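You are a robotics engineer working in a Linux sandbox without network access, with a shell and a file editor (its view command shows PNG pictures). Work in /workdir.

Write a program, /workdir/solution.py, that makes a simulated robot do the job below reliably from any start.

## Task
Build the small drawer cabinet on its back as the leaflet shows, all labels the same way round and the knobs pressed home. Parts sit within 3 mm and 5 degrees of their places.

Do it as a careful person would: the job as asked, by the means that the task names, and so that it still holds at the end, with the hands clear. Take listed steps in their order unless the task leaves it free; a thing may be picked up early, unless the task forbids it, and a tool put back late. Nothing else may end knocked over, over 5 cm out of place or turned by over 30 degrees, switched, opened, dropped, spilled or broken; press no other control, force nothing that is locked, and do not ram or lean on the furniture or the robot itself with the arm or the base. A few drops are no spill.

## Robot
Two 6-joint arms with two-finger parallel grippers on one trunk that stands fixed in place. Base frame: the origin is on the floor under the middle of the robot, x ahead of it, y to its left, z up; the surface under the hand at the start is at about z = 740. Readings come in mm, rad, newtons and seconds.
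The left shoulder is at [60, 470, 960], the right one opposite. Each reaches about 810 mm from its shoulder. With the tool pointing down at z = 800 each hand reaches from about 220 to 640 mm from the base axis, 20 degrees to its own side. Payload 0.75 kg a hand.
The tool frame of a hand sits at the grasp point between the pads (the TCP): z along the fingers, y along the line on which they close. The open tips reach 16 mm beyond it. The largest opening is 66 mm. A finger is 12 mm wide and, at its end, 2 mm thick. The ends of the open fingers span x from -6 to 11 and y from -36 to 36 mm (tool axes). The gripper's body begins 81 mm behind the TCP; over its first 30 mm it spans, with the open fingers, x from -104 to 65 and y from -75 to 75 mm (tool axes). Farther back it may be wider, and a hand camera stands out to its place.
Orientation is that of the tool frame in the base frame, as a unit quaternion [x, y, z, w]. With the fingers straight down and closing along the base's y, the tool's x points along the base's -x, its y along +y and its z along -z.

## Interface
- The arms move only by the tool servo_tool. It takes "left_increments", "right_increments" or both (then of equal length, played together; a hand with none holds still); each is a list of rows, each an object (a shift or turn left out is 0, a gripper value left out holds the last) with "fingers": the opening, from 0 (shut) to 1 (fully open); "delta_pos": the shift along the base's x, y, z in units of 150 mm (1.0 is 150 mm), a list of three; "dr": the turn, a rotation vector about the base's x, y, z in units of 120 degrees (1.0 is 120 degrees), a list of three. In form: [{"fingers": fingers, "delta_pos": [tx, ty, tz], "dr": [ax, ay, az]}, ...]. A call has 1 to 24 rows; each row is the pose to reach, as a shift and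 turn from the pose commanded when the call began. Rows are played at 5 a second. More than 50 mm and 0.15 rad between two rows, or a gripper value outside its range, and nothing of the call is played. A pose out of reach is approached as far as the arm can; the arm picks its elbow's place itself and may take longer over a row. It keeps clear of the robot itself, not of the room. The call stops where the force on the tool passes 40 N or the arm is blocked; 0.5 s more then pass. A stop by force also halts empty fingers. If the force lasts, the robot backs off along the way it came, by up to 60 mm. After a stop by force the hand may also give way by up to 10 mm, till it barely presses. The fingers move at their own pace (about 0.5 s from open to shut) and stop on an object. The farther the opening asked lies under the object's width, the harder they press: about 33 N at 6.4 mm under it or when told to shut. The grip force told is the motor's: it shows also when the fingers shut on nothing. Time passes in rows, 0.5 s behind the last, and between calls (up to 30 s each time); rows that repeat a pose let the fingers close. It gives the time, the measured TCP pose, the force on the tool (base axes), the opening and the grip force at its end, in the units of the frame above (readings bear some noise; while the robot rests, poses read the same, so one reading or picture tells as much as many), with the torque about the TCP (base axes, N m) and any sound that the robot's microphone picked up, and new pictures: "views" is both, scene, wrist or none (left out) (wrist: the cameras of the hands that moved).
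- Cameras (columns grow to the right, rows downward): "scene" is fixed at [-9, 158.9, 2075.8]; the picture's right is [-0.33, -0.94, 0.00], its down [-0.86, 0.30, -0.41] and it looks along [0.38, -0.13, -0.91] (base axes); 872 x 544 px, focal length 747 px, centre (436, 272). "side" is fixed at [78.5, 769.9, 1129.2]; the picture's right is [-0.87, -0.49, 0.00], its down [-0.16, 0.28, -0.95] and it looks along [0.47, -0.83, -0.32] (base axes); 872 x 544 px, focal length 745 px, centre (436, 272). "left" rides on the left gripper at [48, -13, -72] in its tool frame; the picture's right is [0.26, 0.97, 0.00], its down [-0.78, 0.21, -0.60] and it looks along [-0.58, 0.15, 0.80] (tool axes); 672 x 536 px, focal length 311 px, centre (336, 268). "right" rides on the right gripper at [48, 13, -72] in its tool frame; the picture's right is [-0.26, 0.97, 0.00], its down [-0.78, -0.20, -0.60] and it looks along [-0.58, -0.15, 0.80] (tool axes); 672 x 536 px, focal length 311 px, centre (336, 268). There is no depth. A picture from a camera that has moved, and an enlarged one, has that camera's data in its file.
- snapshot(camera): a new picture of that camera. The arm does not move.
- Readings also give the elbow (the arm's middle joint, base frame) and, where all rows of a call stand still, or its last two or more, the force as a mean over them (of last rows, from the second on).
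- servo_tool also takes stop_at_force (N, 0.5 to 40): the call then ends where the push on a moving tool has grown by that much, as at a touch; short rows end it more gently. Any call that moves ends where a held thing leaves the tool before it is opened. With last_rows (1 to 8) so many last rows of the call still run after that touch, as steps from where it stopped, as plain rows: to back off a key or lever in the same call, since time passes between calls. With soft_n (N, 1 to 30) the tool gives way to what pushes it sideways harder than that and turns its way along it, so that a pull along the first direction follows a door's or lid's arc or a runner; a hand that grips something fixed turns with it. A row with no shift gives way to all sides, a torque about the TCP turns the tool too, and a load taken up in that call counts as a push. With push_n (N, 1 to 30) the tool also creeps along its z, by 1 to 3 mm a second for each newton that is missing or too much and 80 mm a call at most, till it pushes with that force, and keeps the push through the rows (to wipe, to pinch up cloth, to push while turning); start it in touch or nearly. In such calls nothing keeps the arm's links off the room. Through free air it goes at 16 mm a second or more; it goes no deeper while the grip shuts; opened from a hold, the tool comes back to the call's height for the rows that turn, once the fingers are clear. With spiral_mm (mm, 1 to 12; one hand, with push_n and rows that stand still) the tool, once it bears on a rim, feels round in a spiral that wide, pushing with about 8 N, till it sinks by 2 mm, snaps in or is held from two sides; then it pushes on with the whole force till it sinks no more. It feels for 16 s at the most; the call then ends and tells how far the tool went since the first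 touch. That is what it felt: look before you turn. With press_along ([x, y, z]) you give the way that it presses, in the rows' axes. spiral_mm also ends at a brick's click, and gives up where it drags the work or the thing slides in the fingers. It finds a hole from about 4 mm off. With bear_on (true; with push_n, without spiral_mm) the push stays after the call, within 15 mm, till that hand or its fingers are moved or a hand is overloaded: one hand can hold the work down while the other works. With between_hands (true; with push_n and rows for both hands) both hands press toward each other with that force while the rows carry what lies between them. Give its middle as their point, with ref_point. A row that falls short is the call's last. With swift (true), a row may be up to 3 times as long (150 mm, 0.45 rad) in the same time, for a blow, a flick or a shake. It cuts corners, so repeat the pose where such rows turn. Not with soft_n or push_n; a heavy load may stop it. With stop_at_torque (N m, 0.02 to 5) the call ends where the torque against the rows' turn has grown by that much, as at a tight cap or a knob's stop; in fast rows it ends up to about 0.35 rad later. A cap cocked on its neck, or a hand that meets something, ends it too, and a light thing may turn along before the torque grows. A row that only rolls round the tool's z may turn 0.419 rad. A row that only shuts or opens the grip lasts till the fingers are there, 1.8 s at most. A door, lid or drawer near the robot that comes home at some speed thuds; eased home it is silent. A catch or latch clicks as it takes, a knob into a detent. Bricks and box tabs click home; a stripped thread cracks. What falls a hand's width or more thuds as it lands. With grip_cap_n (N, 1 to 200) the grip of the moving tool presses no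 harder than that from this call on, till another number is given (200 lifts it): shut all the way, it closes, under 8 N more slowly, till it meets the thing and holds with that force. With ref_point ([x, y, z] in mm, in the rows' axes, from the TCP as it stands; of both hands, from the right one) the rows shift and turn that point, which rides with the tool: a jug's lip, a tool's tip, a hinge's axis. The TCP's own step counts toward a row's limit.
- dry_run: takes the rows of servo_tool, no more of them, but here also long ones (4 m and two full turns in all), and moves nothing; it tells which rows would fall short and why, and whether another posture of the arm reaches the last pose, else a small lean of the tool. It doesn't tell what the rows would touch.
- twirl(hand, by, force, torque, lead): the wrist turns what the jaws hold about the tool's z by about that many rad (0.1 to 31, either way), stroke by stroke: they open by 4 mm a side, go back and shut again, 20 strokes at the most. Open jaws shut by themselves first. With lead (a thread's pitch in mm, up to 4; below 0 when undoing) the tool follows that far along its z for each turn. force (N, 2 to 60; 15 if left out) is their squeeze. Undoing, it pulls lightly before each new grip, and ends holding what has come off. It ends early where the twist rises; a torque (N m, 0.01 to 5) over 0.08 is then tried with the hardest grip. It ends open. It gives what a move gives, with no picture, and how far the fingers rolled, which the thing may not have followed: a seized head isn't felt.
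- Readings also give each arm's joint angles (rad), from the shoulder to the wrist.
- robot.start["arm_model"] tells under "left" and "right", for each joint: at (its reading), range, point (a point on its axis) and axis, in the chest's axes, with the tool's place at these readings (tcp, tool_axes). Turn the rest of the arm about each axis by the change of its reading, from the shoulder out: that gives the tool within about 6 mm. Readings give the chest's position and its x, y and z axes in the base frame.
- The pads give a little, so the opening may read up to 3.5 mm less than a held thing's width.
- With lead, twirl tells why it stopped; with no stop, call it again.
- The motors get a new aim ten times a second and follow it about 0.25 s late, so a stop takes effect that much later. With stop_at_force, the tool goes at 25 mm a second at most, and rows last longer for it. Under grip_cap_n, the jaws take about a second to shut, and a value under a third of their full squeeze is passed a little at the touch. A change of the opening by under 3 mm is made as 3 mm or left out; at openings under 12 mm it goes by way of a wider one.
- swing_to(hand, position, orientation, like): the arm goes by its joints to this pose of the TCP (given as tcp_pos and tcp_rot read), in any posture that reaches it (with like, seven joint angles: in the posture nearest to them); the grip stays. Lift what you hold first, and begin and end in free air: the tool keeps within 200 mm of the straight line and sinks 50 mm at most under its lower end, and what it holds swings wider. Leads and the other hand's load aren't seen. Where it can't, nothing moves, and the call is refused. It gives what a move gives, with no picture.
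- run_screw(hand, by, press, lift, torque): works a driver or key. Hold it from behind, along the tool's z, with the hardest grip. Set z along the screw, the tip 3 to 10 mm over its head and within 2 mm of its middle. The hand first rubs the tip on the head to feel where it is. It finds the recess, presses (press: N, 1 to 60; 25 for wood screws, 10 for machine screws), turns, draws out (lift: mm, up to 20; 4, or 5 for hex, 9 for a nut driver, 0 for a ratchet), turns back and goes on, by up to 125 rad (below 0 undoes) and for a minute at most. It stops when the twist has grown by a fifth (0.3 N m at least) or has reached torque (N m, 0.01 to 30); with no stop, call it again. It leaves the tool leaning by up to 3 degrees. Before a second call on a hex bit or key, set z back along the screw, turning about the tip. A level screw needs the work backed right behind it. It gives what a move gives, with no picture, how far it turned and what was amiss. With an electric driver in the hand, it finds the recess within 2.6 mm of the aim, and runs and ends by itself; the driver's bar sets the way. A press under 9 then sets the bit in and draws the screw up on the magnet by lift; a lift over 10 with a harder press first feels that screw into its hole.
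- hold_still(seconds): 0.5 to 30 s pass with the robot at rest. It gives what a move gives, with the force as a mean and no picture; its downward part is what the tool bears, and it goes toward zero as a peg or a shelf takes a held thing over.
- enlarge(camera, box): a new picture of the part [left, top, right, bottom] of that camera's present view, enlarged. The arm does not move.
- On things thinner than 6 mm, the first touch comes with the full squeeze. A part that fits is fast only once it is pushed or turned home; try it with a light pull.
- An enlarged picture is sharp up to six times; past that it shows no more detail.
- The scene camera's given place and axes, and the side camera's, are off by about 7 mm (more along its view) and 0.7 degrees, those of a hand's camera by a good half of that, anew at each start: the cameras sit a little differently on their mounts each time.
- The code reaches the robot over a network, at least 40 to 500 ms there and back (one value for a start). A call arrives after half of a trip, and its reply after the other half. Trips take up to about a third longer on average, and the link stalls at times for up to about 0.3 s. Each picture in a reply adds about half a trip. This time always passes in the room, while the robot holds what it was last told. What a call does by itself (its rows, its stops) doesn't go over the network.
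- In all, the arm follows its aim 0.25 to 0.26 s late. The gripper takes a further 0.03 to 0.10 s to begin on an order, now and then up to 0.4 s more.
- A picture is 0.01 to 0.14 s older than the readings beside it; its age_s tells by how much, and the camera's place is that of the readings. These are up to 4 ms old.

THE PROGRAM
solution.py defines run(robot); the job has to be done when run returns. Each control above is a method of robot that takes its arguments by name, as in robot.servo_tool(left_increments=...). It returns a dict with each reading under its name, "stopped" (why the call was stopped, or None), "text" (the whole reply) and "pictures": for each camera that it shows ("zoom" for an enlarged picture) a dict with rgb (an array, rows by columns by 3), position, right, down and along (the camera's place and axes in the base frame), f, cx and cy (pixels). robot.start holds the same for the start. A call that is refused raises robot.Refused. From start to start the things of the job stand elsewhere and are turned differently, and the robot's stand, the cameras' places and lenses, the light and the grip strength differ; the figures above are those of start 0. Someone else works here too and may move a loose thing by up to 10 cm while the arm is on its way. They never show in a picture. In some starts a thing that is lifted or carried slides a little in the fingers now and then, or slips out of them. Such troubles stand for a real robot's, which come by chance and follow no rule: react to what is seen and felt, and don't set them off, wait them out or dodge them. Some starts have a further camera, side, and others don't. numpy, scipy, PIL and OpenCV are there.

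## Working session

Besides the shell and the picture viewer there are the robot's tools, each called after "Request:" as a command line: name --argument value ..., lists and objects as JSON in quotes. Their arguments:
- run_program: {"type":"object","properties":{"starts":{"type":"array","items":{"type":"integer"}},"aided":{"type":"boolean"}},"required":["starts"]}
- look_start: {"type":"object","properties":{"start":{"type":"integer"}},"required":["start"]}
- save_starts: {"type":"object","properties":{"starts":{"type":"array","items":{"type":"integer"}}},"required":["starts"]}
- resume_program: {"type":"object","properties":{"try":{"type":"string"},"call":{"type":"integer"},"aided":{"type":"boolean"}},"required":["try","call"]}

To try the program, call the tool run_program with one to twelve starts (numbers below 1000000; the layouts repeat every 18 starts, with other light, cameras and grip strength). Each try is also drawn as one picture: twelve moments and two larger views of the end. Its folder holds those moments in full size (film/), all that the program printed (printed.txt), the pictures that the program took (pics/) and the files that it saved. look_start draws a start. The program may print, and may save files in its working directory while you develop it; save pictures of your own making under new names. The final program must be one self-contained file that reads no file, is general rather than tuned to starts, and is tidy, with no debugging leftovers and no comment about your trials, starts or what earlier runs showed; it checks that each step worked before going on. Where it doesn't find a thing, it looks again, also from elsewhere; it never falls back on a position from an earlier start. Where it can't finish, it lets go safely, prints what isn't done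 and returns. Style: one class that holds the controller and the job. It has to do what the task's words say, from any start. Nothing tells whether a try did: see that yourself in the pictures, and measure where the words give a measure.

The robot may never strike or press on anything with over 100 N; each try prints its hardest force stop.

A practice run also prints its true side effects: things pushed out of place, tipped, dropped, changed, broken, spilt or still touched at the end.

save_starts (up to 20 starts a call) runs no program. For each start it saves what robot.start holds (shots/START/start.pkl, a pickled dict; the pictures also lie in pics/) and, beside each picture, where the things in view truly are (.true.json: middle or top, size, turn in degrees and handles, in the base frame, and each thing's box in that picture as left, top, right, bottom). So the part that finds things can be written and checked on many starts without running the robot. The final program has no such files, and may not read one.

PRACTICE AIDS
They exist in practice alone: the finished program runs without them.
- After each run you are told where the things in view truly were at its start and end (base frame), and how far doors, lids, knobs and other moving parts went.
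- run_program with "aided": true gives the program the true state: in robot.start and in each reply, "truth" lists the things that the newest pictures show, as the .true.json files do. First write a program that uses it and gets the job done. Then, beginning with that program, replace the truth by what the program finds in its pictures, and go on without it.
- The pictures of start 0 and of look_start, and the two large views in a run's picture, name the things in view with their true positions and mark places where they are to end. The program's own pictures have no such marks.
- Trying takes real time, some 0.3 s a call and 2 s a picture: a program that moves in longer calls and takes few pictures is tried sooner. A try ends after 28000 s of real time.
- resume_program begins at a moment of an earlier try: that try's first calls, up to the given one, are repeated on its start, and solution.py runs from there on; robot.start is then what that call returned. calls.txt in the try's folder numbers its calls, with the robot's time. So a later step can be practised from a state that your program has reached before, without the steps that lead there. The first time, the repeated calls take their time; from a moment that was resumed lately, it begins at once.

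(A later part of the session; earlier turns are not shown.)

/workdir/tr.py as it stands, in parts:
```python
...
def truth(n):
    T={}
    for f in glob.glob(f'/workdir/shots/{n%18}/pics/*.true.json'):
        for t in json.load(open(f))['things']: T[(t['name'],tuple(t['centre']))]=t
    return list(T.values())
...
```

```bash
cd /workdir && cat p/c_arm.py
```

```text
class CabinetBuilder:
    """The controller of both arms, and the job."""

    def __init__(self, robot):
        self.robot = robot
        self.random = np.random.default_rng(0)
        self.left, self.right = self.arms = [self.make_arm(name) for name in ("left", "right")]
        self.things = []
        self.room = np.concatenate([ROBOT_BODY, boxes((180, 1000, -900, 900, 700, TABLE))])
        self.unexplored = boxes((180, 1000, -900, 900, TABLE, TABLE + 125), (580, 1000, -900, 900, TABLE, 1100))
        self.board = None
        self.sightings, self.album = [], []
        self.read(robot.start)
        for arm in self.arms:
            picture = robot.start["pictures"][arm.name]
            arm.aim, arm.sent = arm.q, arm.q + arm.sag
            arm.mount = arm.told_mount = inv(arm.tool.local) @ self.camera_pose(picture)
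            arm.lens, arm.frame = self.lens(picture), np.array(picture["rgb"].shape[1::-1])

    # ------------------------------------------------------------------------ frames

    @staticmethod
    def node(local, parent=None, **more):
        return Record(local=local, parent=parent, **more)

    def world(self, node):
        return node.local if node.parent is None else self.world(node.parent) @ node.local

    def attach(self, node, parent):
        T = self.world(node)
        node.local, node.parent = T if parent is None else inv(self.world(parent)) @ T, parent

    def rides_on(self, node, carrier):
        return node is not None and (node is carrier or self.rides_on(node.parent, carrier))

    def add_thing(self, name, shape, T):
        self.things.append(self.node(T, name=name, shape=shape, placed=False))
        return self.things[-1]

    # ------------------------------------------------------------------------ kinematics
    # Joint angles q are the true ones: the motors' readings plus the calibrated offsets.

    def make_arm(self, name):
        model, chest = self.robot.start["arm_model"][name], np.array(self.robot.start["chest position"])
        angles, axes, points, limits = (np.array(model[k], float)[JOINTS] for k in ("at", "axis", "point", "range"))
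        arm = Record(name=name, axes=axes / norm(axes)[:, None], points=points + chest, limits=limits,
                     offsets=np.zeros(6), base=np.eye(4), tool=self.node(np.eye(4)), held=None,
                     sag=SAG.copy(), slack=np.zeros(6), in_step=False, fingers=FULL_OPENING)
        links = self.links(arm, -angles)
        # With all angles at zero the arm stands straight up, every axis along one of the base's.
        arm.zero = links[5] @ pose(np.transpose(model["tool_axes"]), model["tcp"] + chest)
        arm.axes = np.round([L[:3, :3] @ a for L, a in zip(links, arm.axes)])
        arm.points = np.array([apply(L, p)[0] for L, p in zip(links, arm.points)])
        arm.points[:, 1], arm.points[3:, 0] = arm.points[0, 1], arm.points[2, 0]
        arm.zero = pose(np.round(arm.zero[:3, :3]), (*arm.points[5, :2], arm.zero[2, 3]))
        arm.shoulder = arm.points[1]
        arm.limbs = pose(place=arm.shoulder) @ boxes((-35, 45, -45, 45, 80, 320), (25, 95, -40, 40, 270, 610))
        return arm

    @staticmethod
    def links(arm, q):
        T, links = np.eye(4), []
        for k in range(6):
            axes = spin(q[..., k, None] * arm.axes[k])
            T = T @ pose(axes, arm.points[k] - axes @ arm.points[k])
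            links.append(T)
        return links

    def forward(self, arm, q):
        return self.links(arm, q)[5] @ arm.zero

    def inverse(self, arm, T):
        """The angles for a pose, elbow up and wrist bent down."""
        motion = T @ inv(arm.zero)
        upper, fore = arm.points[2] - arm.shoulder, arm.points[4] - arm.points[2]
        wrist = apply(motion, arm.points[4])[..., 0, :] - arm.shoulder
        a, b, lean = norm(upper), norm(fore), np.arctan2(upper[0], upper[2])
        bend = np.arccos(np.clip((norm(wrist) ** 2 - a * a - b * b) / (2 * a * b), -1, 1))
        q = np.zeros(T.shape[:-2] + (6,))
        q[..., 0] = arm.axes[0, 2] * np.arctan2(wrist[..., 1], wrist[..., 0])
        q[..., 1] = (np.arctan2(norm(wrist[..., :2]), wrist[..., 2]) - lean
                     - np.arctan2(b * np.sin(bend), a + b * np.cos(bend)))
        q[..., 2] = bend + lean - np.arctan2(fore[0], fore[2])
        basis = np.column_stack([arm.axes[3], arm.axes[4], np.cross(arm.axes[3], arm.axes[4])])
        M = basis.T @ (inv(self.links(arm, q)[2]) @ motion)[..., :3, :3] @ basis
        q[..., 3] = np.arctan2(M[..., 1, 0], -M[..., 2, 0])
        q[..., 4] = np.arctan2(np.hypot(M[..., 1, 0], M[..., 2, 0]), M[..., 0, 0])
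        q[..., 5] = np.arctan2(M[..., 0, 1], M[..., 0, 2]) * np.sign(arm.axes[3] @ arm.axes[5])
        return q

    def angles(self, arm, T):
        return self.inverse(arm, inv(arm.base) @ T)

    def tool_at(self, arm, q):
        return arm.base @ self.forward(arm, q)

    @staticmethod
    def ease(arm, q):
        """Above 0 where the arm can take up these angles; 1 where it has plenty of room."""
        q = q - arm.offsets
        low, high = arm.limits[:, 0] + 0.07, arm.limits[:, 1] - 0.07
        low[[0, 2, 3, 4]], high[[0, 2, 3]] = (-1.0, 0.52, -2.0, 0.2), (1.9, 2.6, 2.0)
        return np.minimum((np.minimum(q - low, high - q) / (0.3, 0.3, 0.5, 0.3, 0.3, 0.3)).min(-1), 1)

    def other(self, arm):
        return self.left if arm is self.right else self.right

    # ------------------------------------------------------------------------ keeping clear

    @staticmethod
    def hand_boxes(opening):
        finger = FINGER + np.array([0, 0, 1, 1, 0, 0]) * opening / 2
        return np.concatenate([boxes(*finger, *finger * (1, 1, -1, -1, 1, 1)), PALM])

    def arm_boxes(self, arm, q, opening=None, load=None):
        links = self.links(arm, q)
        hand = self.hand_boxes(arm.opening if opening is None else opening)
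        hand = hand if load is None else np.concatenate([hand, load])
        limbs = np.stack([links[1] @ arm.limbs[0], links[3] @ arm.limbs[1]], -3)
        return arm.base @ np.concatenate([(links[5] @ arm.zero)[..., None, :, :] @ hand, limbs], -3)

    def obstacles(self, arm=None, skip=()):
        some = [self.room, self.unexplored]
        some += [self.world(t) @ t.shape.hull for t in self.things
                 if not any(t is s for s in skip) and not (arm and t is arm.held)]
        if arm:
            some.append(self.arm_boxes(self.other(arm), self.other(arm).q))
        return np.concatenate(some)

    def clearance(self, arm, qs):
        load = arm.held.local @ arm.held.shape.hull if arm.held else None
        return gap(self.arm_boxes(arm, qs, load=load), self.obstacles(arm))

    # ------------------------------------------------------------------------ moving

    def read(self, reply):
        for arm in self.arms:
            told = pose(Rotation.from_quat(reply[arm.name + "_tcp_rot"]).as_matrix(), reply[arm.name + "_tcp_pos"])
            arm.q = self.inverse(arm, told) + arm.offsets
            arm.tool.local = self.tool_at(arm, arm.q)
            arm.opening = reply[arm.name + "_opening"]
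        return reply

    def resync(self, arm):
        """Rows count from the commanded pose, which a stop changes; a swing sets it anew."""
        sent = arm.q - arm.offsets + arm.sag
        T = self.forward(arm, sent)
        try:
            self.read(self.robot.swing_to(hand=arm.name, position=at(T).tolist(),
                                          orientation=Rotation.from_matrix(T[:3, :3]).as_quat().tolist(),
                                          like=np.insert(sent, 2, 0).tolist()))
        except self.robot.Refused:
            return
        arm.sent, arm.aim, arm.in_step = sent, arm.q, True

    def play(self, arm, path, fingers=None, **options):
        """Runs through these joint angles, a row each, leading each joint by its sag and friction."""
        rows = []
        before = self.forward(arm, arm.sent)
        for q in path:
            arm.slack = np.clip(arm.slack + (q - arm.aim) / 0.001, -1, 1)
            arm.aim = q
            sent = q - arm.offsets + arm.sag + FRICTION * arm.slack
            step = untwist(inv(before) @ self.forward(arm, sent))
            if norm(step[:3]) > 47 or norm(step[3:]) > 0.14:
                rows.append(((rows[-1] if rows else arm.sent) + sent) / 2)
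            rows.append(sent)
            before = self.forward(arm, sent)
        if fingers is not None:
            arm.fingers = float(np.clip(fingers, 0, FULL_OPENING))
        for chunk in np.array_split(np.array(rows), -(-len(rows) // 24)):
            origin, poses = self.forward(arm, arm.sent), self.forward(arm, chunk)
            shifts, turns = (at(poses) - at(origin)) / 150, unspin(poses[:, :3, :3] @ origin[:3, :3].T) / np.radians(120)
            increments = [dict(delta_pos=s.tolist(), dr=t.tolist(), fingers=arm.fingers / FULL_OPENING)
                          for s, t in zip(shifts, turns)]
            reply = self.read(self.robot.servo_tool(**{arm.name + "_increments": increments}, **options))
            arm.sent = chunk[-1]
            if reply["stopped"]:
                arm.sent, arm.aim, arm.slack, arm.in_step = arm.q - arm.offsets + arm.sag, arm.q, np.zeros(6), False
                raise Setback(f"the {arm.name} arm was stopped: {reply['stopped']}")
        return reply

    @staticmethod
    def learn_sag(arm):
        """In free air, what the joints lag by beyond their friction is sag."""
        arm.sag = np.clip(arm.sent + arm.offsets - arm.q - FRICTION * arm.slack, SAG - 0.05, SAG + 0.05)
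        arm.aim = arm.q

    def joint_steps(self, arm, corners, stride=32.0):
        path = []
        for a, b in zip(corners, corners[1:]):
            poses = self.forward(arm, np.linspace(a, b, 13))
            steps = untwist(inv(poses[:-1]) @ poses[1:])
            count = int(12 * max(norm(steps[:, :3]).max() / stride, norm(steps[:, 3:]).max() * 280 / stride)) + 1
            path += list(np.linspace(a, b, count + 1)[1:])

    def raised(self, arm, q, height):
        T = self.tool_at(arm, q)
        inward = (arm.shoulder - at(T)) * (1, 1, 0)
        options = self.angles(arm, pose(place=height * (Z + np.outer((0.2, 0.6, 1.2), inward / norm(inward)))) @ T)
        return next((o for o in options if self.ease(arm, o) > 0), q)

    def route(self, arm, goal):
        """A clear way through joint space, or None."""
        ends = self.clearance(arm, np.array([arm.q, goal]))
        for attempt in range(40):
            height = (0, 25, 60, 110, 170)[attempt % 5]
            corners = [arm.q, self.raised(arm, arm.q, height), self.raised(arm, goal, height), goal]
            if attempt >= 5:
                via = (corners[1] + corners[2]) / 2 + self.random.normal(size=6) * (0.3, 0.25, 0.3, 0.2, 0.2, 0.5)
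                if self.ease(arm, via) <= 0:
                    continue
                corners.insert(2, via)
            corners = corners if height else corners[:1] + corners[2:-2] + corners[-1:]
            dense = self.joint_steps(arm, corners, 12.0)
            rows = np.arange(len(dense))
            need = np.minimum(np.minimum(ends[0] - 1 + rows, ends[1] - 1 + rows[::-1]), 18)
            if (self.clearance(arm, dense) >= need).all():
                return self.joint_steps(arm, corners)
        return None

    def travel(self, arm, goal):
        """Goes to these joint angles through free air."""
        if not arm.in_step:
            self.resync(arm)
        path = self.route(arm, goal)
        if path is None and not self.other(arm).held and self.park(self.other(arm)):
            path = self.route(arm, goal)
        if path is None:
            raise Setback(f"no clear way for the {arm.name} arm")
        path = list(path)
        if arm.held and len(path) > 2:
            path = [(2 * arm.q + path[0]) / 3] + path[:-1] + [(path[-2] + 2 * goal) / 3, goal]
        self.play(arm, path)
        self.learn_sag(arm)

    def rest_angles(self, arm):
        return self.angles(arm, flat(300, arm.shoulder[1] * 0.85, 1010, 0) @ turn(Y, 180))

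    def park(self, arm):
        """Takes the arm to its own side, high above the table. Tells whether it had to move."""
        if not arm.in_step:
            self.resync(arm)
        goal = self.rest_angles(arm)
        path = self.route(arm, goal) if abs(goal - arm.q).max() > 0.1 else None
        if path is not None:
            self.play(arm, path)
            self.learn_sag(arm)
        return path is not None

    def glide(self, arm, T, stride=8.0, free=True, **options):
        """Moves the tool along a straight line. In touch with something, give free=False."""
        start = self.tool_at(arm, arm.aim)
        step = untwist(inv(start) @ T)
        count = int(max(norm(step[:3]), 200 * norm(step[3:])) / stride) + 1
        path = self.angles(arm, between(start, T, np.arange(1, count + 1) / count))
        if self.ease(arm, path).min() < -0.15:
            raise Setback(f"out of the {arm.name} arm's reach")
        reply = self.play(arm, path, **options)
        if free:
            self.learn_sag(arm)
        return reply

    def settle(self, arm, T, points=np.zeros((1, 3)), tolerance=0.7, height=1.5):
        """Corrects the tool's pose until these points of its frame are where T puts them."""
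        for _ in range(7):
            error = apply(arm.tool.local, points) - apply(T, points)
            if norm(error[:, :2]).max() < tolerance and abs(error[:, 2]).max() < height:
                return
            self.glide(arm, T)

    def set_fingers(self, arm, opening, **options):
        return self.play(arm, [arm.aim] * 3, fingers=opening, **options)
```

```bash
cd /workdir && cat p/d_see.py p/e_find.py
```

```text
    # ------------------------------------------------------------------------ pictures

    @staticmethod
    def camera_pose(picture):
        axes = np.column_stack([picture["right"], picture["down"], picture["along"]])
        return pose(spin(unspin(axes)), picture["position"])

    @staticmethod
    def lens(picture):
        return np.array([[picture["f"], 0, picture["cx"] - 0.5], [0, picture["f"], picture["cy"] - 0.5], [0, 0, 1]])

    @staticmethod
    def project(lens, camera, points):
        rays = apply(inv(camera), points) @ lens.T
        return rays[..., :2] / np.maximum(rays[..., 2:], 1.0)

    def shoot(self, arm, points=None):
        """A view from the arm's camera, enlarged around these points if any are given."""
        share = 1.0
        if points is not None:
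            pixels = np.clip(self.project(arm.lens, arm.tool.local @ arm.mount, points), 0, arm.frame)
            share = max(((np.ptp(pixels, axis=0) + 30) / arm.frame).max(), 0.25)
        if share < 0.85:
            size = arm.frame * share
            corner = np.clip((pixels.min(0) + pixels.max(0) - size) / 2, 0, arm.frame - size)
            box = np.r_[corner, corner + size].astype(int).tolist()
            picture = self.robot.enlarge(camera=arm.name, box=box)["pictures"]["zoom"]
        else:
            picture = self.robot.snapshot(camera=arm.name)["pictures"][arm.name]
        told = self.inverse(arm, self.camera_pose(picture) @ inv(arm.told_mount))
        arm.q = told + arm.offsets
        arm.tool.local = self.tool_at(arm, arm.q)
        lens = self.lens(picture)
        zoom = lens[0, 0] / arm.lens[0, 0]
        rgb = np.asarray(picture["rgb"], np.uint8)
        arms = [np.delete(self.arm_boxes(arm, arm.q), -4, 0), self.arm_boxes(self.other(arm), self.other(arm).q)]
        return self.node(arm.tool.local @ arm.mount, rgb=rgb, lens=lens, zoom=zoom, told=told,
                         smooth=cv2.GaussianBlur(rgb.astype(np.float32), (0, 0), 0.7),
                         screens=grown(np.concatenate(arms), 1.0))

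    def look(self, arm, points, azimuths=range(0, 360, 30), elevations=(55, 70, 85), distances=(220, 280),
             cost=None, share=0.8, zoom=False):
        """Takes the hand's camera to where it sees most of these points, and returns its view."""
        centre = (points.min(0) + points.max(0)) / 2
        azimuth, elevation, distance, roll = grid(azimuths, elevations, distances, range(0, 360, 20))
        cameras = (flat(*centre, azimuth) @ turn(Y, 90 - elevation) @ shift(z=distance)
                   @ turn(X, 180) @ turn(Z, roll) @ turn(X, -19))
        qs = self.angles(arm, cameras @ inv(arm.mount))
        pixels = self.project(arm.lens, cameras, points)
        framed = ((pixels > 12) & (pixels < arm.frame - 12)).all(-1)
        costs = (abs(qs - arm.q) * (1, 1, 1, 0.5, 0.5, 0.25)).sum(1) if cost is None else cost(qs, cameras)
        costs = costs + 3 * (1 - framed.mean(1)) - 0.5 * self.ease(arm, qs)
        options = np.nonzero((self.ease(arm, qs) > 0.05) & (framed.mean(1) >= share))[0]
        options = options[np.argsort(costs[options])][:400]
        solid = [self.world(t) @ t.shape.solid for t in self.things]
        solid.append(self.arm_boxes(self.other(arm), self.other(arm).q))
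        ranked = []
        for k in options[self.clearance(arm, qs[options]) > 20] if len(options) else ():
            screens = np.concatenate(solid + [np.delete(self.arm_boxes(arm, qs[k]), -4, 0)])
            seen = (framed[k] & ~hidden(at(cameras[k]), points, screens)).mean()
            if seen >= share:
                ranked.append((costs[k] - 3 * seen, k))
            if len(ranked) >= 25:
                break
        for _, k in sorted(ranked)[:3]:
            if self.route(arm, qs[k]) is not None:
                self.travel(arm, qs[k])
                return self.shoot(arm, points if zoom else None)
        return None

    # ------------------------------------------------------------------------ fitting edges

    def edge_samples(self, view, thing, screens, width):
        """Searches the picture across each visible bit of the thing's edges."""
        camera, shape, T = self.world(view), thing.shape, self.world(thing)
        points = apply(T, shape.points)
        pixels = self.project(view.lens, camera, points)
        keep = np.nonzero(((pixels > 3) & (pixels < np.array(view.rgb.shape[1::-1]) - 4)).all(1))[0]
        keep = keep[~hidden(at(camera), points[keep], screens)]
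        if not len(keep):
            return None
        points, pixels = points[keep], pixels[keep]
        along, bright = (self.project(view.lens, camera, points + 0.1 * d[keep] @ T[:3, :3].T) - pixels
                         for d in (shape.along, shape.bright))
        along /= norm(along)[:, None] + 1e-12
        across = along[:, ::-1] * (1, -1)
        sign = np.sign((bright * across).sum(1))[:, None]
        steps = np.arange(-width - 1, width + 2)
        profile = 0
        for aside in (-1.5, 0, 1.5):
            line = (pixels[:, None] + steps[:, None] * across[:, None] + aside * along[:, None]).astype(np.float32)
            profile = profile + cv2.remap(view.smooth, line, None, cv2.INTER_LINEAR, borderMode=cv2.BORDER_REPLICATE)
        slope = (profile[:, 2:] - profile[:, :-2]) / 6
        slope = np.where(sign != 0, np.maximum(slope.mean(2) * sign, 0), np.sqrt((slope ** 2).mean(2)))
        before, after = np.roll(slope, 1, 1), np.roll(slope, -1, 1)
        peak = (slope >= before) & (slope > after) & (slope > 2.5)
        peak[:, [0, -1]] = False
        place = steps[1:-1] + peak * 0.5 * (before - after) / np.minimum(before - 2 * slope + after, -1e-6)
        index = np.arange(2 * width + 1)
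        lower = np.maximum.accumulate(np.where(peak, index, -999), 1)
        upper = np.minimum.accumulate(np.where(peak, index, 999)[:, ::-1], 1)[:, ::-1]
        nearest = np.clip(np.where(index - lower <= upper - index, lower, upper), 0, 2 * width)
        local = apply(inv(camera), points)
        pull = np.c_[across, -(across * local[:, :2]).sum(1) / local[:, 2]] * view.lens[0, 0] / local[:, 2:]
        return Record(view=view, thing=thing, index=keep, points=points, pull=pull @ camera[:3, :3].T,
                      place=np.take_along_axis(place, nearest, 1),
                      weight=np.take_along_axis(peak * slope / (slope + 10), nearest, 1))

    def fit(self, views, things, free, rounds=NEAR):
        """Moves the free nodes, given with their freedoms, until the things' edges match the views.

        Leaves in each thing the share of its visible edges that match, and returns the information matrix.
        """
        priors = [node.local for node, _ in free]
        sigma = np.concatenate([s for _, s in free])
        stiffness = np.diag(sigma ** -2.0)
        everything = self.things + [t for t in things if not any(t is o for o in self.things)]
        for thing in things:
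            thing.match, thing.shown = 0.0, 0
        for width, guesses, spread, tolerances in rounds:
            solid = np.concatenate([self.world(t) @ t.shape.solid for t in everything])
            found = [self.edge_samples(v, t, np.concatenate([solid, v.screens]), width) for v in views for t in things]
            found = [s for s in found if s]
            if not found:
                return stiffness
            J = np.vstack([np.hstack([
                (self.rides_on(s.thing, node) - self.rides_on(s.view, node))
                * np.hstack([s.pull @ T[:3, :3], np.cross(s.points - at(T), s.pull) @ T[:3, :3]])
                for node, T in ((n, self.world(n)) for n, _ in free)]) for s in found])
            place, weight = np.vstack([s.place for s in found]), np.vstack([s.weight for s in found])
            prior = np.concatenate([untwist(inv(node.local) @ p) for (node, _), p in zip(free, priors)])
            x = self.random.normal(size=(guesses, len(sigma))) * sigma * spread * (np.arange(guesses) > 0)[:, None]
            for tolerance in tolerances + (None,):
                moved = x @ J.T
                cell = np.arange(len(J)), np.clip(np.rint(moved).astype(int) + width, 0, 2 * width)
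                miss, strength = place[cell] - moved, weight[cell]
                if tolerance:
                    w = strength * np.maximum(0, 1 - (miss / tolerance) ** 2) ** 2 / (tolerance ** 2 / 4 + 0.25)
                    information = np.array([(J.T * row) @ J for row in w]) + stiffness
                    x = x + np.linalg.solve(information, ((w * miss) @ J + (prior - x) @ stiffness)[..., None])[..., 0]
            agreement = strength * np.maximum(0, 1 - (miss / tolerances[-1]) ** 2)
            best = (agreement.sum(1) - 0.5 * (((x - prior) / sigma) ** 2).sum(1)).argmax()
            for (node, _), six in zip(free, x[best].reshape(-1, 6)):
                node.local = node.local @ twist(six)
        owners = np.concatenate([[id(s.thing)] * len(s.points) for s in found])
        for thing in things:
            hits = agreement[best][owners == id(thing)] > 0.1
            thing.match, thing.shown = hits.sum() / max(len(hits), 1), len(hits)
        return information[best]

    # ------------------------------------------------------------------------ searching

    def veiled(self, view, image, screens):
        """The image with what these boxes cover marked as unknown."""
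        height, width = image.shape[:2]
        v, u = grid(np.arange(0, height, 4) + 1.5, np.arange(0, width, 4) + 1.5)
        camera = self.world(view)
        far = apply(camera, 900 * np.c_[u, v, np.ones(len(u))] @ np.linalg.inv(view.lens).T)
        mask = hidden(at(camera), far, screens).reshape(-(-height // 4), -1).repeat(4, 0).repeat(4, 1)
        mask = cv2.dilate(mask[:height, :width].astype(np.uint8), np.ones((5, 5), np.uint8))
        return np.where(mask, np.nan, image).astype(np.float32)

    def brightness(self, view, blur):
        red = cv2.GaussianBlur(view.smooth[..., 0], (0, 0), blur * view.zoom)
        return self.veiled(view, 2.5 * np.log(red + 10), view.screens)

    def lookup(self, view, image, poses, points):
        """The image's values where the points of each pose appear."""
        cameras = (view.lens @ (inv(self.world(view)) @ poses)[:, :3]).astype(np.float32)
        rays = (cameras.reshape(-1, 4) @ np.c_[points, np.ones(len(points))].T.astype(np.float32))
        rays = rays.reshape(len(poses), 3, -1)
        depth = np.maximum(rays[:, 2], 1)
        return cv2.remap(image, rays[:, 0] / depth, rays[:, 1] / depth, cv2.INTER_NEAREST, borderValue=np.nan)

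    def contrast(self, views, images, poses, pairs):
        """For each pose, how much brighter the first point of each pair is than the second (-1 to 1)."""
        total = np.zeros(len(poses))
        for view, image in zip(views, images):
            for k in range(0, len(poses), 8000):
                values = self.lookup(view, image, poses[k:k + 8000], pairs.reshape(-1, 3))
                total[k:k + 8000] += np.nansum(np.clip(values[:, ::2] - values[:, 1::2], -1, 1), 1)
        return total / len(pairs) / len(views)

    def climb(self, score, T, sigma, rounds=5, count=200):
        """Improves a pose by random steps that shrink."""
        for k in range(rounds):
            steps = self.random.normal(size=(count, 6)) * sigma * 0.7 ** k
            steps[0] = 0
            values = score(T @ twist(steps))
            T = T @ twist(steps[values.argmax()])
        return T, values.max()

    def peaks(self, score, poses, sigma, count, apart=25.0):
        """The best few distinct poses, improved, with their scores, best first."""
        values, found = score(poses), []
        for _ in range(count):
            best = poses[values.argmax()]
            values[(norm(at(poses) - at(best)) < apart) & (norm((poses - best)[:, :3, 0]) < 0.4)] = -np.inf
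            found.append(self.climb(score, best, sigma))
        return sorted(found, key=lambda f: -f[1])

    # ------------------------------------------------------------------------ calibration

    def search_board(self, view):
        """Poses at which the board may lie in this view, best first."""
        pairs = [((x, s * 92, 12), (x, s * 107, 12)) for x in range(-80, 81, 16) for s in (-1, 1)]
        for y, s in zip(*grid(range(-80, 81, 20), (-1, 1))):
            pairs += [((s * 106, y, 12), (s * 119, y, 12)), ((s * 84, y, 12), (s * GROOVE_X, y, 12))]
        pairs, images = np.array(pairs, float), [self.brightness(view, 2.5)]
        x, y, angle = grid(range(250, 680, 8), range(-280, 220, 8), range(0, 180, 6))
        found = self.peaks(lambda poses: self.contrast([view], images, poses, pairs),
                           flat(x, y, TABLE, angle), freedom(6, 0.04, 8), 4)
        return [T for T, _ in found]

    def sight_board(self, arm, view, guesses, rounds):
        """Measures the camera's pose against the board, as one more fact for the calibration."""
        best, kept = None, self.board.local
        for T in guesses:
            self.board.local = T
            camera = view.local
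            information = self.fit([view], [self.board], [(view, freedom(8, 0.03))], rounds)
            if self.board.match > 0.6 and self.board.shown > 150 and (best is None or self.board.match > best[0]):
                best = self.board.match, T, inv(T) @ view.local, information
            view.local = camera
        self.board.local = kept
        if best is None:
            return False
        _, T, seen, information = best
        if not self.sightings:
            self.board.local = flat(*at(T)[:2], TABLE, heading(T[:3, 0]))
        elif T[:3, 0] @ kept[:3, 0] < 0:
            seen = turn(Z, 180) @ seen
        spread = 0.25 * np.linalg.inv(information) + np.diag(freedom(0.3, 0.0012) ** 2)
        self.sightings.append(Record(arm=arm, told=view.told, seen=seen,
                                     weights=np.linalg.inv(np.linalg.cholesky(spread))))
        if self.solve_calibration() is None:
            self.sightings.pop()
            return False
        return True

    def solve_calibration(self):
        """Finds each arm's joint offsets, camera mount and base, and the board, from all sightings."""
        sigma = np.tile(np.r_[[0.03] * 6, freedom(2.5, 0.007, 4), freedom(0.7, 0.002, 2, 0.003)], 2)
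        board = self.board.local

        def unpack(x, arm):
            offsets, mount, base = (x[3:] * sigma).reshape(2, 3, 6)[int(arm is self.right)]
            about = pose(place=arm.shoulder)
            return offsets, arm.told_mount @ twist(mount), about @ twist(base) @ inv(about)

        def misfit(x):
            out = [x[3:]]
            for arm in self.arms:
                own = [s for s in self.sightings if s.arm is arm]
                if own:
                    offsets, mount, base = unpack(x, arm)
                    cameras = base @ self.forward(arm, np.array([s.told for s in own]) + offsets) @ mount
                    seen = board @ flat(x[0], x[1], 0, x[2]) @ np.array([s.seen for s in own])
                    out += [s.weights @ e for s, e in zip(own, untwist(inv(seen) @ cameras))]
            return np.concatenate(out)

        x = least_squares(misfit, np.zeros(39), max_nfev=30).x
        if abs(misfit(x)).max() > 6:
            return None
        self.board.local = board @ flat(x[0], x[1], 0, x[2])
        for arm in self.arms:
            told, aim = arm.q - arm.offsets, arm.aim - arm.offsets
            arm.offsets, arm.mount, arm.base = unpack(x, arm)
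            arm.q, arm.aim = told + arm.offsets, aim + arm.offsets
            arm.tool.local = self.tool_at(arm, arm.q)
        return misfit(x)

    def calibrate(self):
        """The arms are degrees off their readings: each looks at the board from many postures."""
        self.board = self.add_thing("board", BOARD, flat(450, -40, TABLE, 0))
        for arm in self.arms:
            self.park(self.other(arm))
            tried, seen = [], 0
            while seen < 8 and len(tried) < 16:
                points = apply(self.board.local @ shift(z=1), BOARD.points[::8])
                if tried:
                    def cost(qs, cameras):
                        return -3 * norm((qs[:, None] - np.array(tried)) * (2, 1.5, 1, 1, 1, 0.5)).min(1)
                    view = self.look(arm, points, elevations=(45, 60, 75, 88), distances=(220, 270, 330),
                                     cost=cost, share=0.6)
                else:
                    view = self.look(arm, points, elevations=(65, 75), distances=(330,), share=0.6)
                tried.append(arm.q)
                if view and (seen and self.sight_board(arm, view, [self.board.local], WIDE)
                             or self.sight_board(arm, view, self.search_board(view), WIDE)):
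                    seen += 1
                    self.album.append((arm, view))
            if seen < 4:
                raise Setback(f"the {arm.name} camera does not find the board")

    # ------------------------------------------------------------------------ finding things

    def look_round(self, arm, spots):
        """Views of these patches of the table, each from a direction not used for it yet."""
        views = []
        self.park(self.other(arm))
        for x, y in spots:
            centre = np.array([x, y, TABLE + 50])
            used = [at(v.local) - centre for v in views[-2:]] or [Z]
            used = np.array(used) / norm(used)[:, None]

            def cost(qs, cameras):
                ways = (at(cameras) - centre) / norm(at(cameras) - centre)[:, None]
                return 0.5 * abs(qs - arm.q).sum(1) + 8 * np.maximum((ways @ used.T).max(1), 0.85) - 2 * ways[:, 2]
            view = self.look(arm, centre + CUBE[::2] * (90, 90, 0), elevations=(50, 62, 75, 88),
                             distances=(260, 310), cost=cost, share=0.7)
            views += [view] if view else []
        return views
```

```bash
cd /workdir && cat devkit.py tr.py x/survey.py p/z_run.py; ls start0/pics v | head -80
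```

```text
# ============================================================================ DEV ONLY
import pickle, time, os, traceback, glob
np.set_printoptions(precision=2, suppress=True, linewidth=200)
class Spy:
    def __init__(s, robot, n=0):
        s.r, s.start, s.Refused, s.n, s.log, s.truth, s.clock = robot, robot.start, robot.Refused, n, [], {}, 0
        s.note(robot.start)
    def note(s, r):
        s.clock = r.get('clock', s.clock)
        if r.get('truth'): s.truth = r['truth']
    def __getattr__(s, name):
        def call(**kw):
            s.n += 1
            r = getattr(s.r, name)(**kw); s.note(r)
            s.log.append(dict(n=s.n, name=name, r={k: v for k, v in r.items() if k not in ('pictures', 'arm_model')}))
            if r.get('stopped'): print(f'[{s.n}] STOPPED', r['stopped'])
            for line in r['text'].split('\n'):
                if line.strip() and line.split(':')[0] not in r and 'picture' not in line and not r.get('stopped'): print(f'[{s.n}] text:', line[:200])
            return r
        return call
def strip(v):
    d = dict(vars(v)); d.pop('smooth', None); d['rgb'] = cv2.imencode('.png', d['rgb'])[1]; d['local'] = d['local'] if d['parent'] is None else d['parent'].local @ d['local']; d['parent'] = None; return d
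def unstrip(d):
    v = Record(**d); v.rgb = cv2.imdecode(d['rgb'], 1); v.smooth = cv2.GaussianBlur(v.rgb.astype(np.float32), (0, 0), 0.7); return v
def montage(name, ims, nc=2, sc=1.0):
    ims = [cv2.resize(i, None, fx=sc, fy=sc, interpolation=cv2.INTER_AREA) if sc != 1 else i for i in ims]
    h = max(i.shape[0] for i in ims); w = max(i.shape[1] for i in ims); W = np.zeros((h * ((len(ims) + nc - 1) // nc), w * nc, 3), np.uint8)
    for k, i in enumerate(ims): W[(k // nc) * h:(k // nc) * h + i.shape[0], (k % nc) * w:(k % nc) * w + i.shape[1]] = i
    cv2.imwrite(name, W[..., ::-1])
SHAPES = {k: v for k, v in list(globals().items()) if isinstance(v, Record) and hasattr(v, 'hull')}
class Pk(pickle.Pickler):
    def persistent_id(s, o):
        for k, v in SHAPES.items():
            if o is v: return ('shape', k)
    def reducer_override(s, o):
        return NotImplemented
class Upk(pickle.Unpickler):
    def persistent_load(s, p): return SHAPES[p[1]]
class Dev(CabinetBuilder):
    def say(s, *a): print(f'[{s.robot.n} t={s.robot.clock:.0f} cpu={time.process_time():.0f}]', *a, flush=True)
    def checkpoint(s, name, **extra):
        d = {k: v for k, v in vars(s).items() if k != 'robot'}; d['_n'] = s.robot.n; d['_x'] = extra; d['_truth'] = s.robot.truth
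        with open(f'ck_{name}.pkl', 'wb') as f: Pk(f).dump(d)
        s.say('checkpoint', name)
    @classmethod
    def restore(cls, path, robot=None):
        s = cls.__new__(cls); s.__dict__.update(Upk(open(path, 'rb')).load())
        s.robot = Spy(robot, s._n) if robot else Record(n=0, clock=0)
        return s
    def draw(s, view, things=None, scale=1, screens=False):
        im = cv2.resize(view.rgb, None, fx=scale, fy=scale, interpolation=cv2.INTER_CUBIC)
        things = s.things if things is None else things
        solid = np.concatenate([s.world(t) @ t.shape.solid for t in list(s.things) + list(things)] + [view.screens])
        for t in things:
            e = s.edge_samples(view, t, solid, 3)
            if e:
                ok = (abs(e.place[:, 3]) < 1.3) & (e.weight[:, 3] > 0)
                for p, o in zip(s.project(view.lens, s.world(view), e.points), ok):
                    cv2.circle(im, tuple(int(((c + .5) * scale - .5) * 16) for c in p), 14, (255, 0, 255) if o else (0, 255, 255), -1, cv2.LINE_AA, 4)
        if screens:
            for box in apply(inv(s.world(view)) @ view.screens, CUBE):
                if box[:, 2].min() > 3:
                    p = box @ view.lens.T; cv2.polylines(im, [cv2.convexHull((p[:, :2] / p[:, 2:] * scale).astype(np.int32))], True, (255, 128, 0), 1)
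        return im
def run(robot):
    d = Dev.restore(RESUME, robot) if RESUME else Dev(Spy(robot))
    try: experiment(d)
    except Exception: traceback.print_exc(); d.say('FAILED'); d.checkpoint('fail')
    pickle.dump(d.robot.log, open('log.pkl', 'wb'))
RESUME = None
from lib import *
import json
def truth(n):
    T={}
    for f in glob.glob(f'/workdir/shots/{n%18}/pics/*.true.json'):
        for t in json.load(open(f))['things']: T[(t['name'],tuple(t['centre']))]=t
    return list(T.values())
def load(n):
    d=Dev.restore(glob.glob(f'/workdir/runs/01[56]_start{n}/ck_survey.pkl')[0]); d.V={k:[unstrip(v) for v in vs] for k,vs in d._x.items()}; d._x=None
    d.off=at(d.board.local)-[t for t in truth(n) if 'board' in t['name']][0]['centre']; d.off[2]=0
    return d
STARTS=[0,1,2,4,6,8,10,12,13,14,15,17]
def experiment(d):
    d.calibrate()
    V=[]
    for arm,v in d.album:
        old=v.local; v.local=d.tool_at(arm,v.told+arm.offsets)@arm.mount
        q=v.told+arm.offsets; v.screens=grown(np.concatenate([np.delete(d.arm_boxes(arm,q),-4,0),v.screens[len(v.screens)//2:]]),0.5)
        V.append(v)
    d.album=[]
    r=d.solve_calibration(); d.say('cal',len(d.sightings),abs(r).max(),at(d.board.local))
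    R=d.look_round(d.right,[(340,-120),(350,-300),(480,-420),(500,-290),(640,-320),(570,-180)])
    L=d.look_round(d.left,[(470,230)]*3)
    d.checkpoint('survey',cal=[strip(v) for v in V],right=[strip(v) for v in R],left=[strip(v) for v in L])
    montage('survey.png',[v.rgb for v in R+L],3,0.8)

def run(robot):
    CabinetBuilder(robot).build()
start0/pics:
000_left.json
000_left.png
000_right.json
000_right.png
000_scene.json
000_scene.png
000_side.json
000_side.png

v:
a.png
b.png
leaf.png
scenes0.png
scenes1.png
scenes2.png
```

View /workdir/start0/pics/000_scene.png

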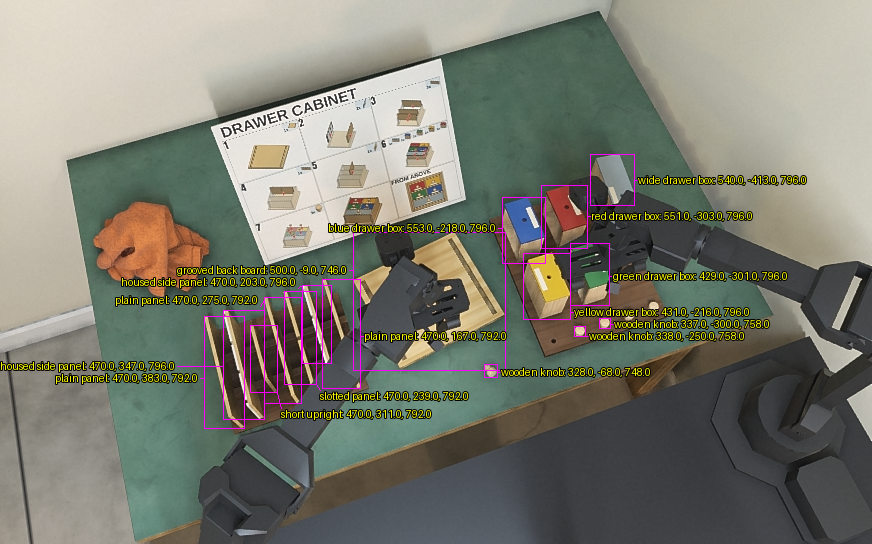

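View /workdir/runs/015_start8/survey.png

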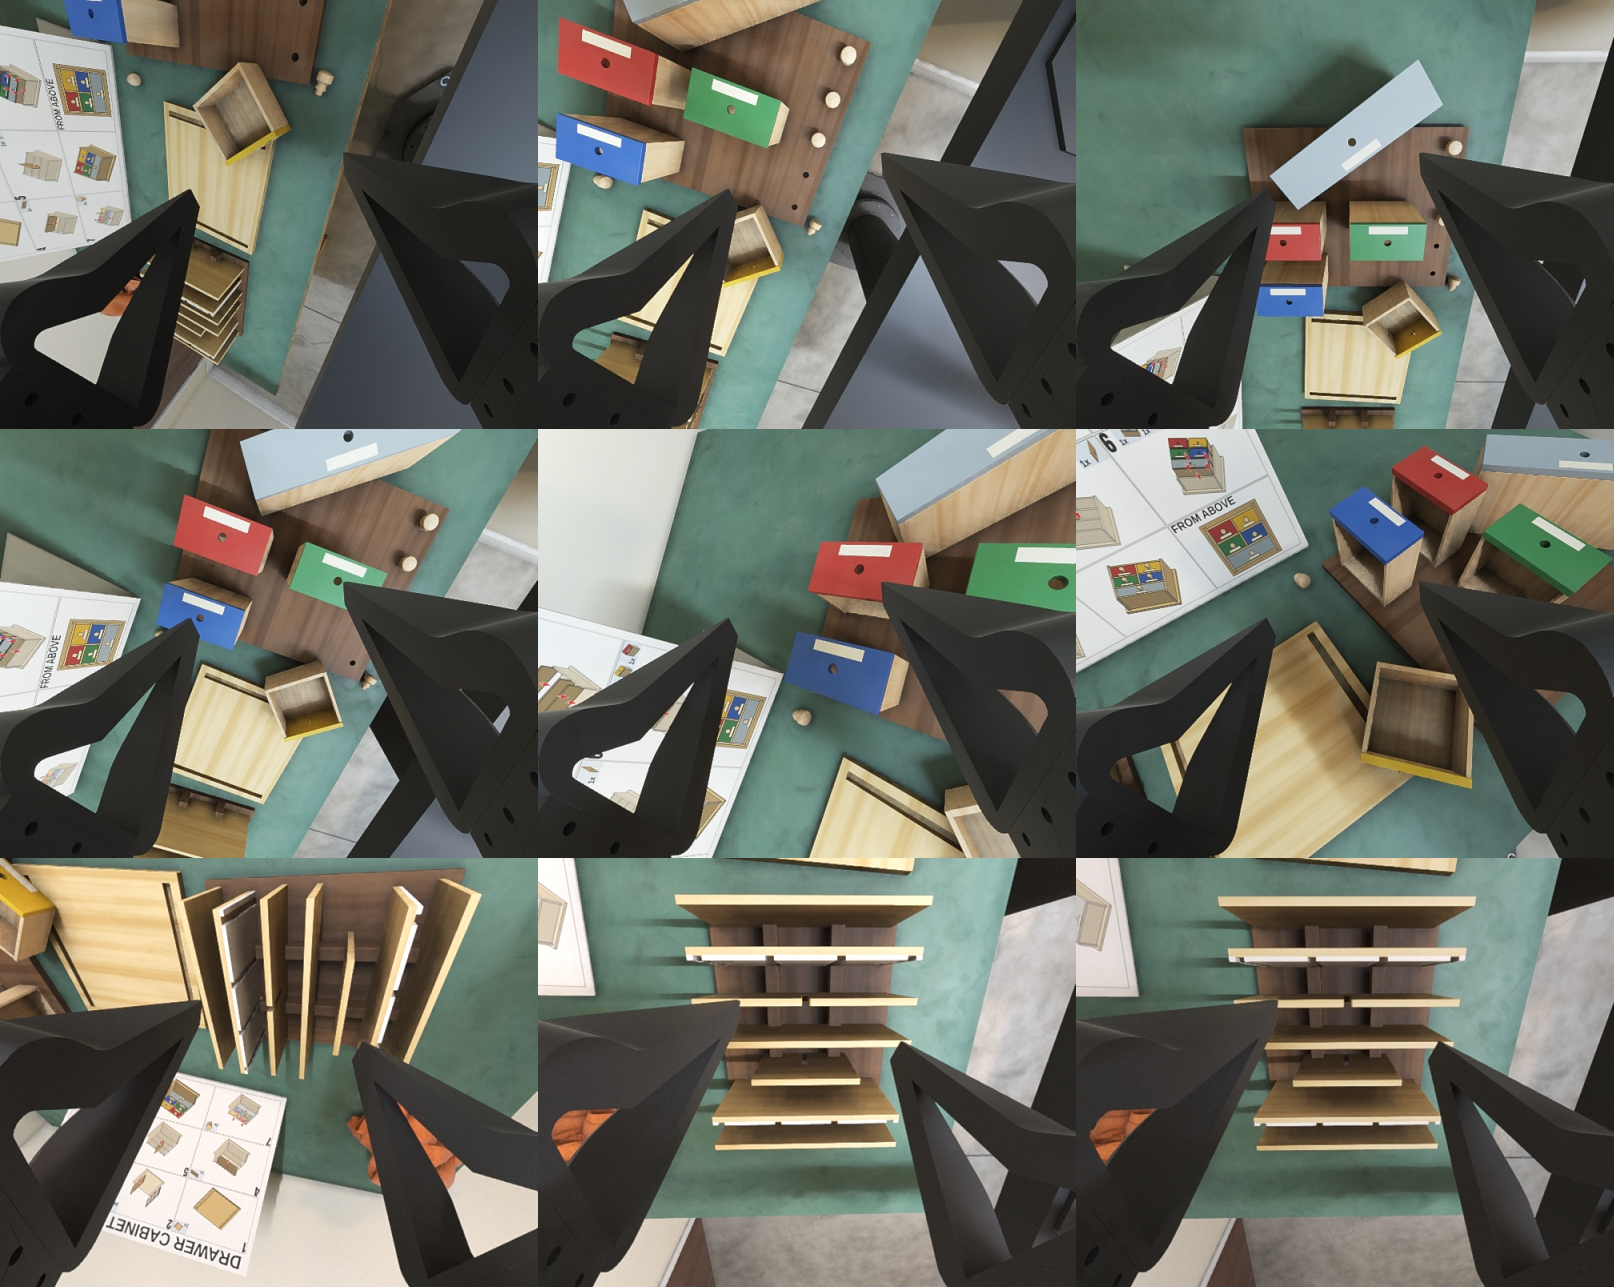

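```bash
cd /workdir && python -c "
from tr import *
for n in range(18):
    T=truth(n)
    print(n, ' | '.join(f\"{t['name'][:14]} {np.round(t['centre']).astype(int).tolist()} {t.get('turn',t.get('yaw',''))}\" for t in T if any(k in t['name'] for k in ('board','rack','tray'))))
T=truth(0)
for t in T: print(t)
"
```

```text
0 grooved back b [500, -9, 746] -81.0
1 grooved back b [434, -117, 746] -1.0
2 grooved back b [475, -61, 746] -93.0
3 grooved back b [396, 12, 746] -86.0
4 grooved back b [458, -2, 746] -80.0
5 grooved back b [421, -13, 746] -90.0
6 grooved back b [456, 1, 746] -3.0
7 grooved back b [472, 8, 746] -91.0
8 grooved back b [453, 4, 746] -94.0
9 grooved back b [513, -6, 746] 92.0
10 grooved back b [506, -30, 746] -90.0
11 grooved back b [509, 6, 746] -84.0
12 grooved back b [526, -68, 746] -90.0
13 grooved back b [532, 3, 746] 8.0
14 grooved back b [521, -64, 746] 84.0
15 grooved back b [490, 3, 746] -5.0
16 grooved back b [466, -13, 746] 108.0
17 grooved back b [447, -16, 746] -89.0
{'name': 'grooved back board', 'centre': [500.0, -9.0, 746.0], 'size': [222.0, 198.0, 12.0], 'yaw': -81.0, 'tilt': 0, 'foot_top_z': [740.0, 752.0], 'box': [130, 129, 339, 286]}
{'name': 'housed side panel', 'centre': [470.0, 347.0, 796.0], 'size': [178.0, 9.0, 96.0], 'yaw': 0.0, 'tilt': 0, 'foot_top_z': [748.0, 844.0], 'box': [514, 193, 604, 308]}
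{'name': 'housed side panel', 'centre': [470.0, 203.0, 796.0], 'size': [178.0, 9.0, 96.0], 'yaw': 0.0, 'tilt': 0, 'foot_top_z': [748.0, 844.0], 'box': [387, 167, 472, 333]}
{'name': 'slotted panel', 'centre': [470.0, 239.0, 792.0], 'size': [187.0, 6.0, 88.0], 'yaw': 0.0, 'tilt': 0, 'foot_top_z': [748.0, 836.0], 'box': [414, 170, 504, 334]}
{'name': 'short upright', 'centre': [470.0, 311.0, 792.0], 'size': [101.0, 6.0, 88.0], 'yaw': 0.0, 'tilt': 0, 'foot_top_z': [748.0, 836.0], 'box': [492, 234, 543, 291]}
{'name': 'plain panel', 'centre': [470.0, 383.0, 792.0], 'size': [187.0, 6.0, 88.0], 'yaw': 0.0, 'tilt': 0, 'foot_top_z': [748.0, 836.0], 'box': [541, 196, 630, 316]}
{'name': 'plain panel', 'centre': [470.0, 275.0, 792.0], 'size': [187.0, 6.0, 88.0], 'yaw': 0.0, 'tilt': 0, 'foot_top_z': [748.0, 836.0], 'box': [469, 177, 538, 277]}
{'name': 'plain panel', 'centre': [470.0, 167.0, 792.0], 'size': [187.0, 6.0, 88.0], 'yaw': 0.0, 'tilt': 0, 'foot_top_z': [748.0, 836.0], 'box': [362, 156, 434, 326]}
{'name': 'red drawer box', 'centre': [551.0, -303.0, 796.0], 'size': [87.0, 47.0, 88.0], 'yaw': -1.0, 'tilt': 0, 'foot_top_z': [752.0, 840.0], 'box': [0, 199, 12, 211]}
{'name': 'yellow drawer box', 'centre': [431.0, -216.0, 796.0], 'size': [87.0, 47.0, 88.0], 'yaw': 179.0, 'tilt': 0, 'foot_top_z': [752.0, 840.0], 'box': [0, 70, 80, 202]}
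{'name': 'green drawer box', 'centre': [429.0, -301.0, 796.0], 'size': [87.0, 47.0, 88.0], 'yaw': -1.0, 'tilt': 0, 'foot_top_z': [752.0, 840.0]}
{'name': 'blue drawer box', 'centre': [553.0, -218.0, 796.0], 'size': [87.0, 47.0, 88.0], 'yaw': -1.0, 'tilt': 0, 'foot_top_z': [752.0, 840.0], 'box': [0, 189, 86, 218]}
{'name': 'wide drawer box', 'centre': [540.0, -413.0, 796.0], 'size': [181.0, 47.0, 88.0], 'yaw': 173.0, 'tilt': 0, 'foot_top_z': [752.0, 840.0]}
{'name': 'wooden knob', 'centre': [328.0, -68.0, 748.0], 'size': [18.0, 18.0, 24.0], 'yaw': 19.0, 'tilt': 73, 'foot_top_z': [736.0, 760.0], 'box': [179, 29, 203, 63]}
{'name': 'wooden knob', 'centre': [338.0, -250.0, 758.0], 'size': [18.0, 18.0, 24.0], 'yaw': 89.0, 'tilt': 0, 'foot_top_z': [746.0, 770.0]}
{'name': 'wooden knob', 'centre': [337.0, -300.0, 758.0], 'size': [18.0, 18.0, 24.0], 'yaw': 89.0, 'tilt': 0, 'foot_top_z': [746.0, 770.0]}
```

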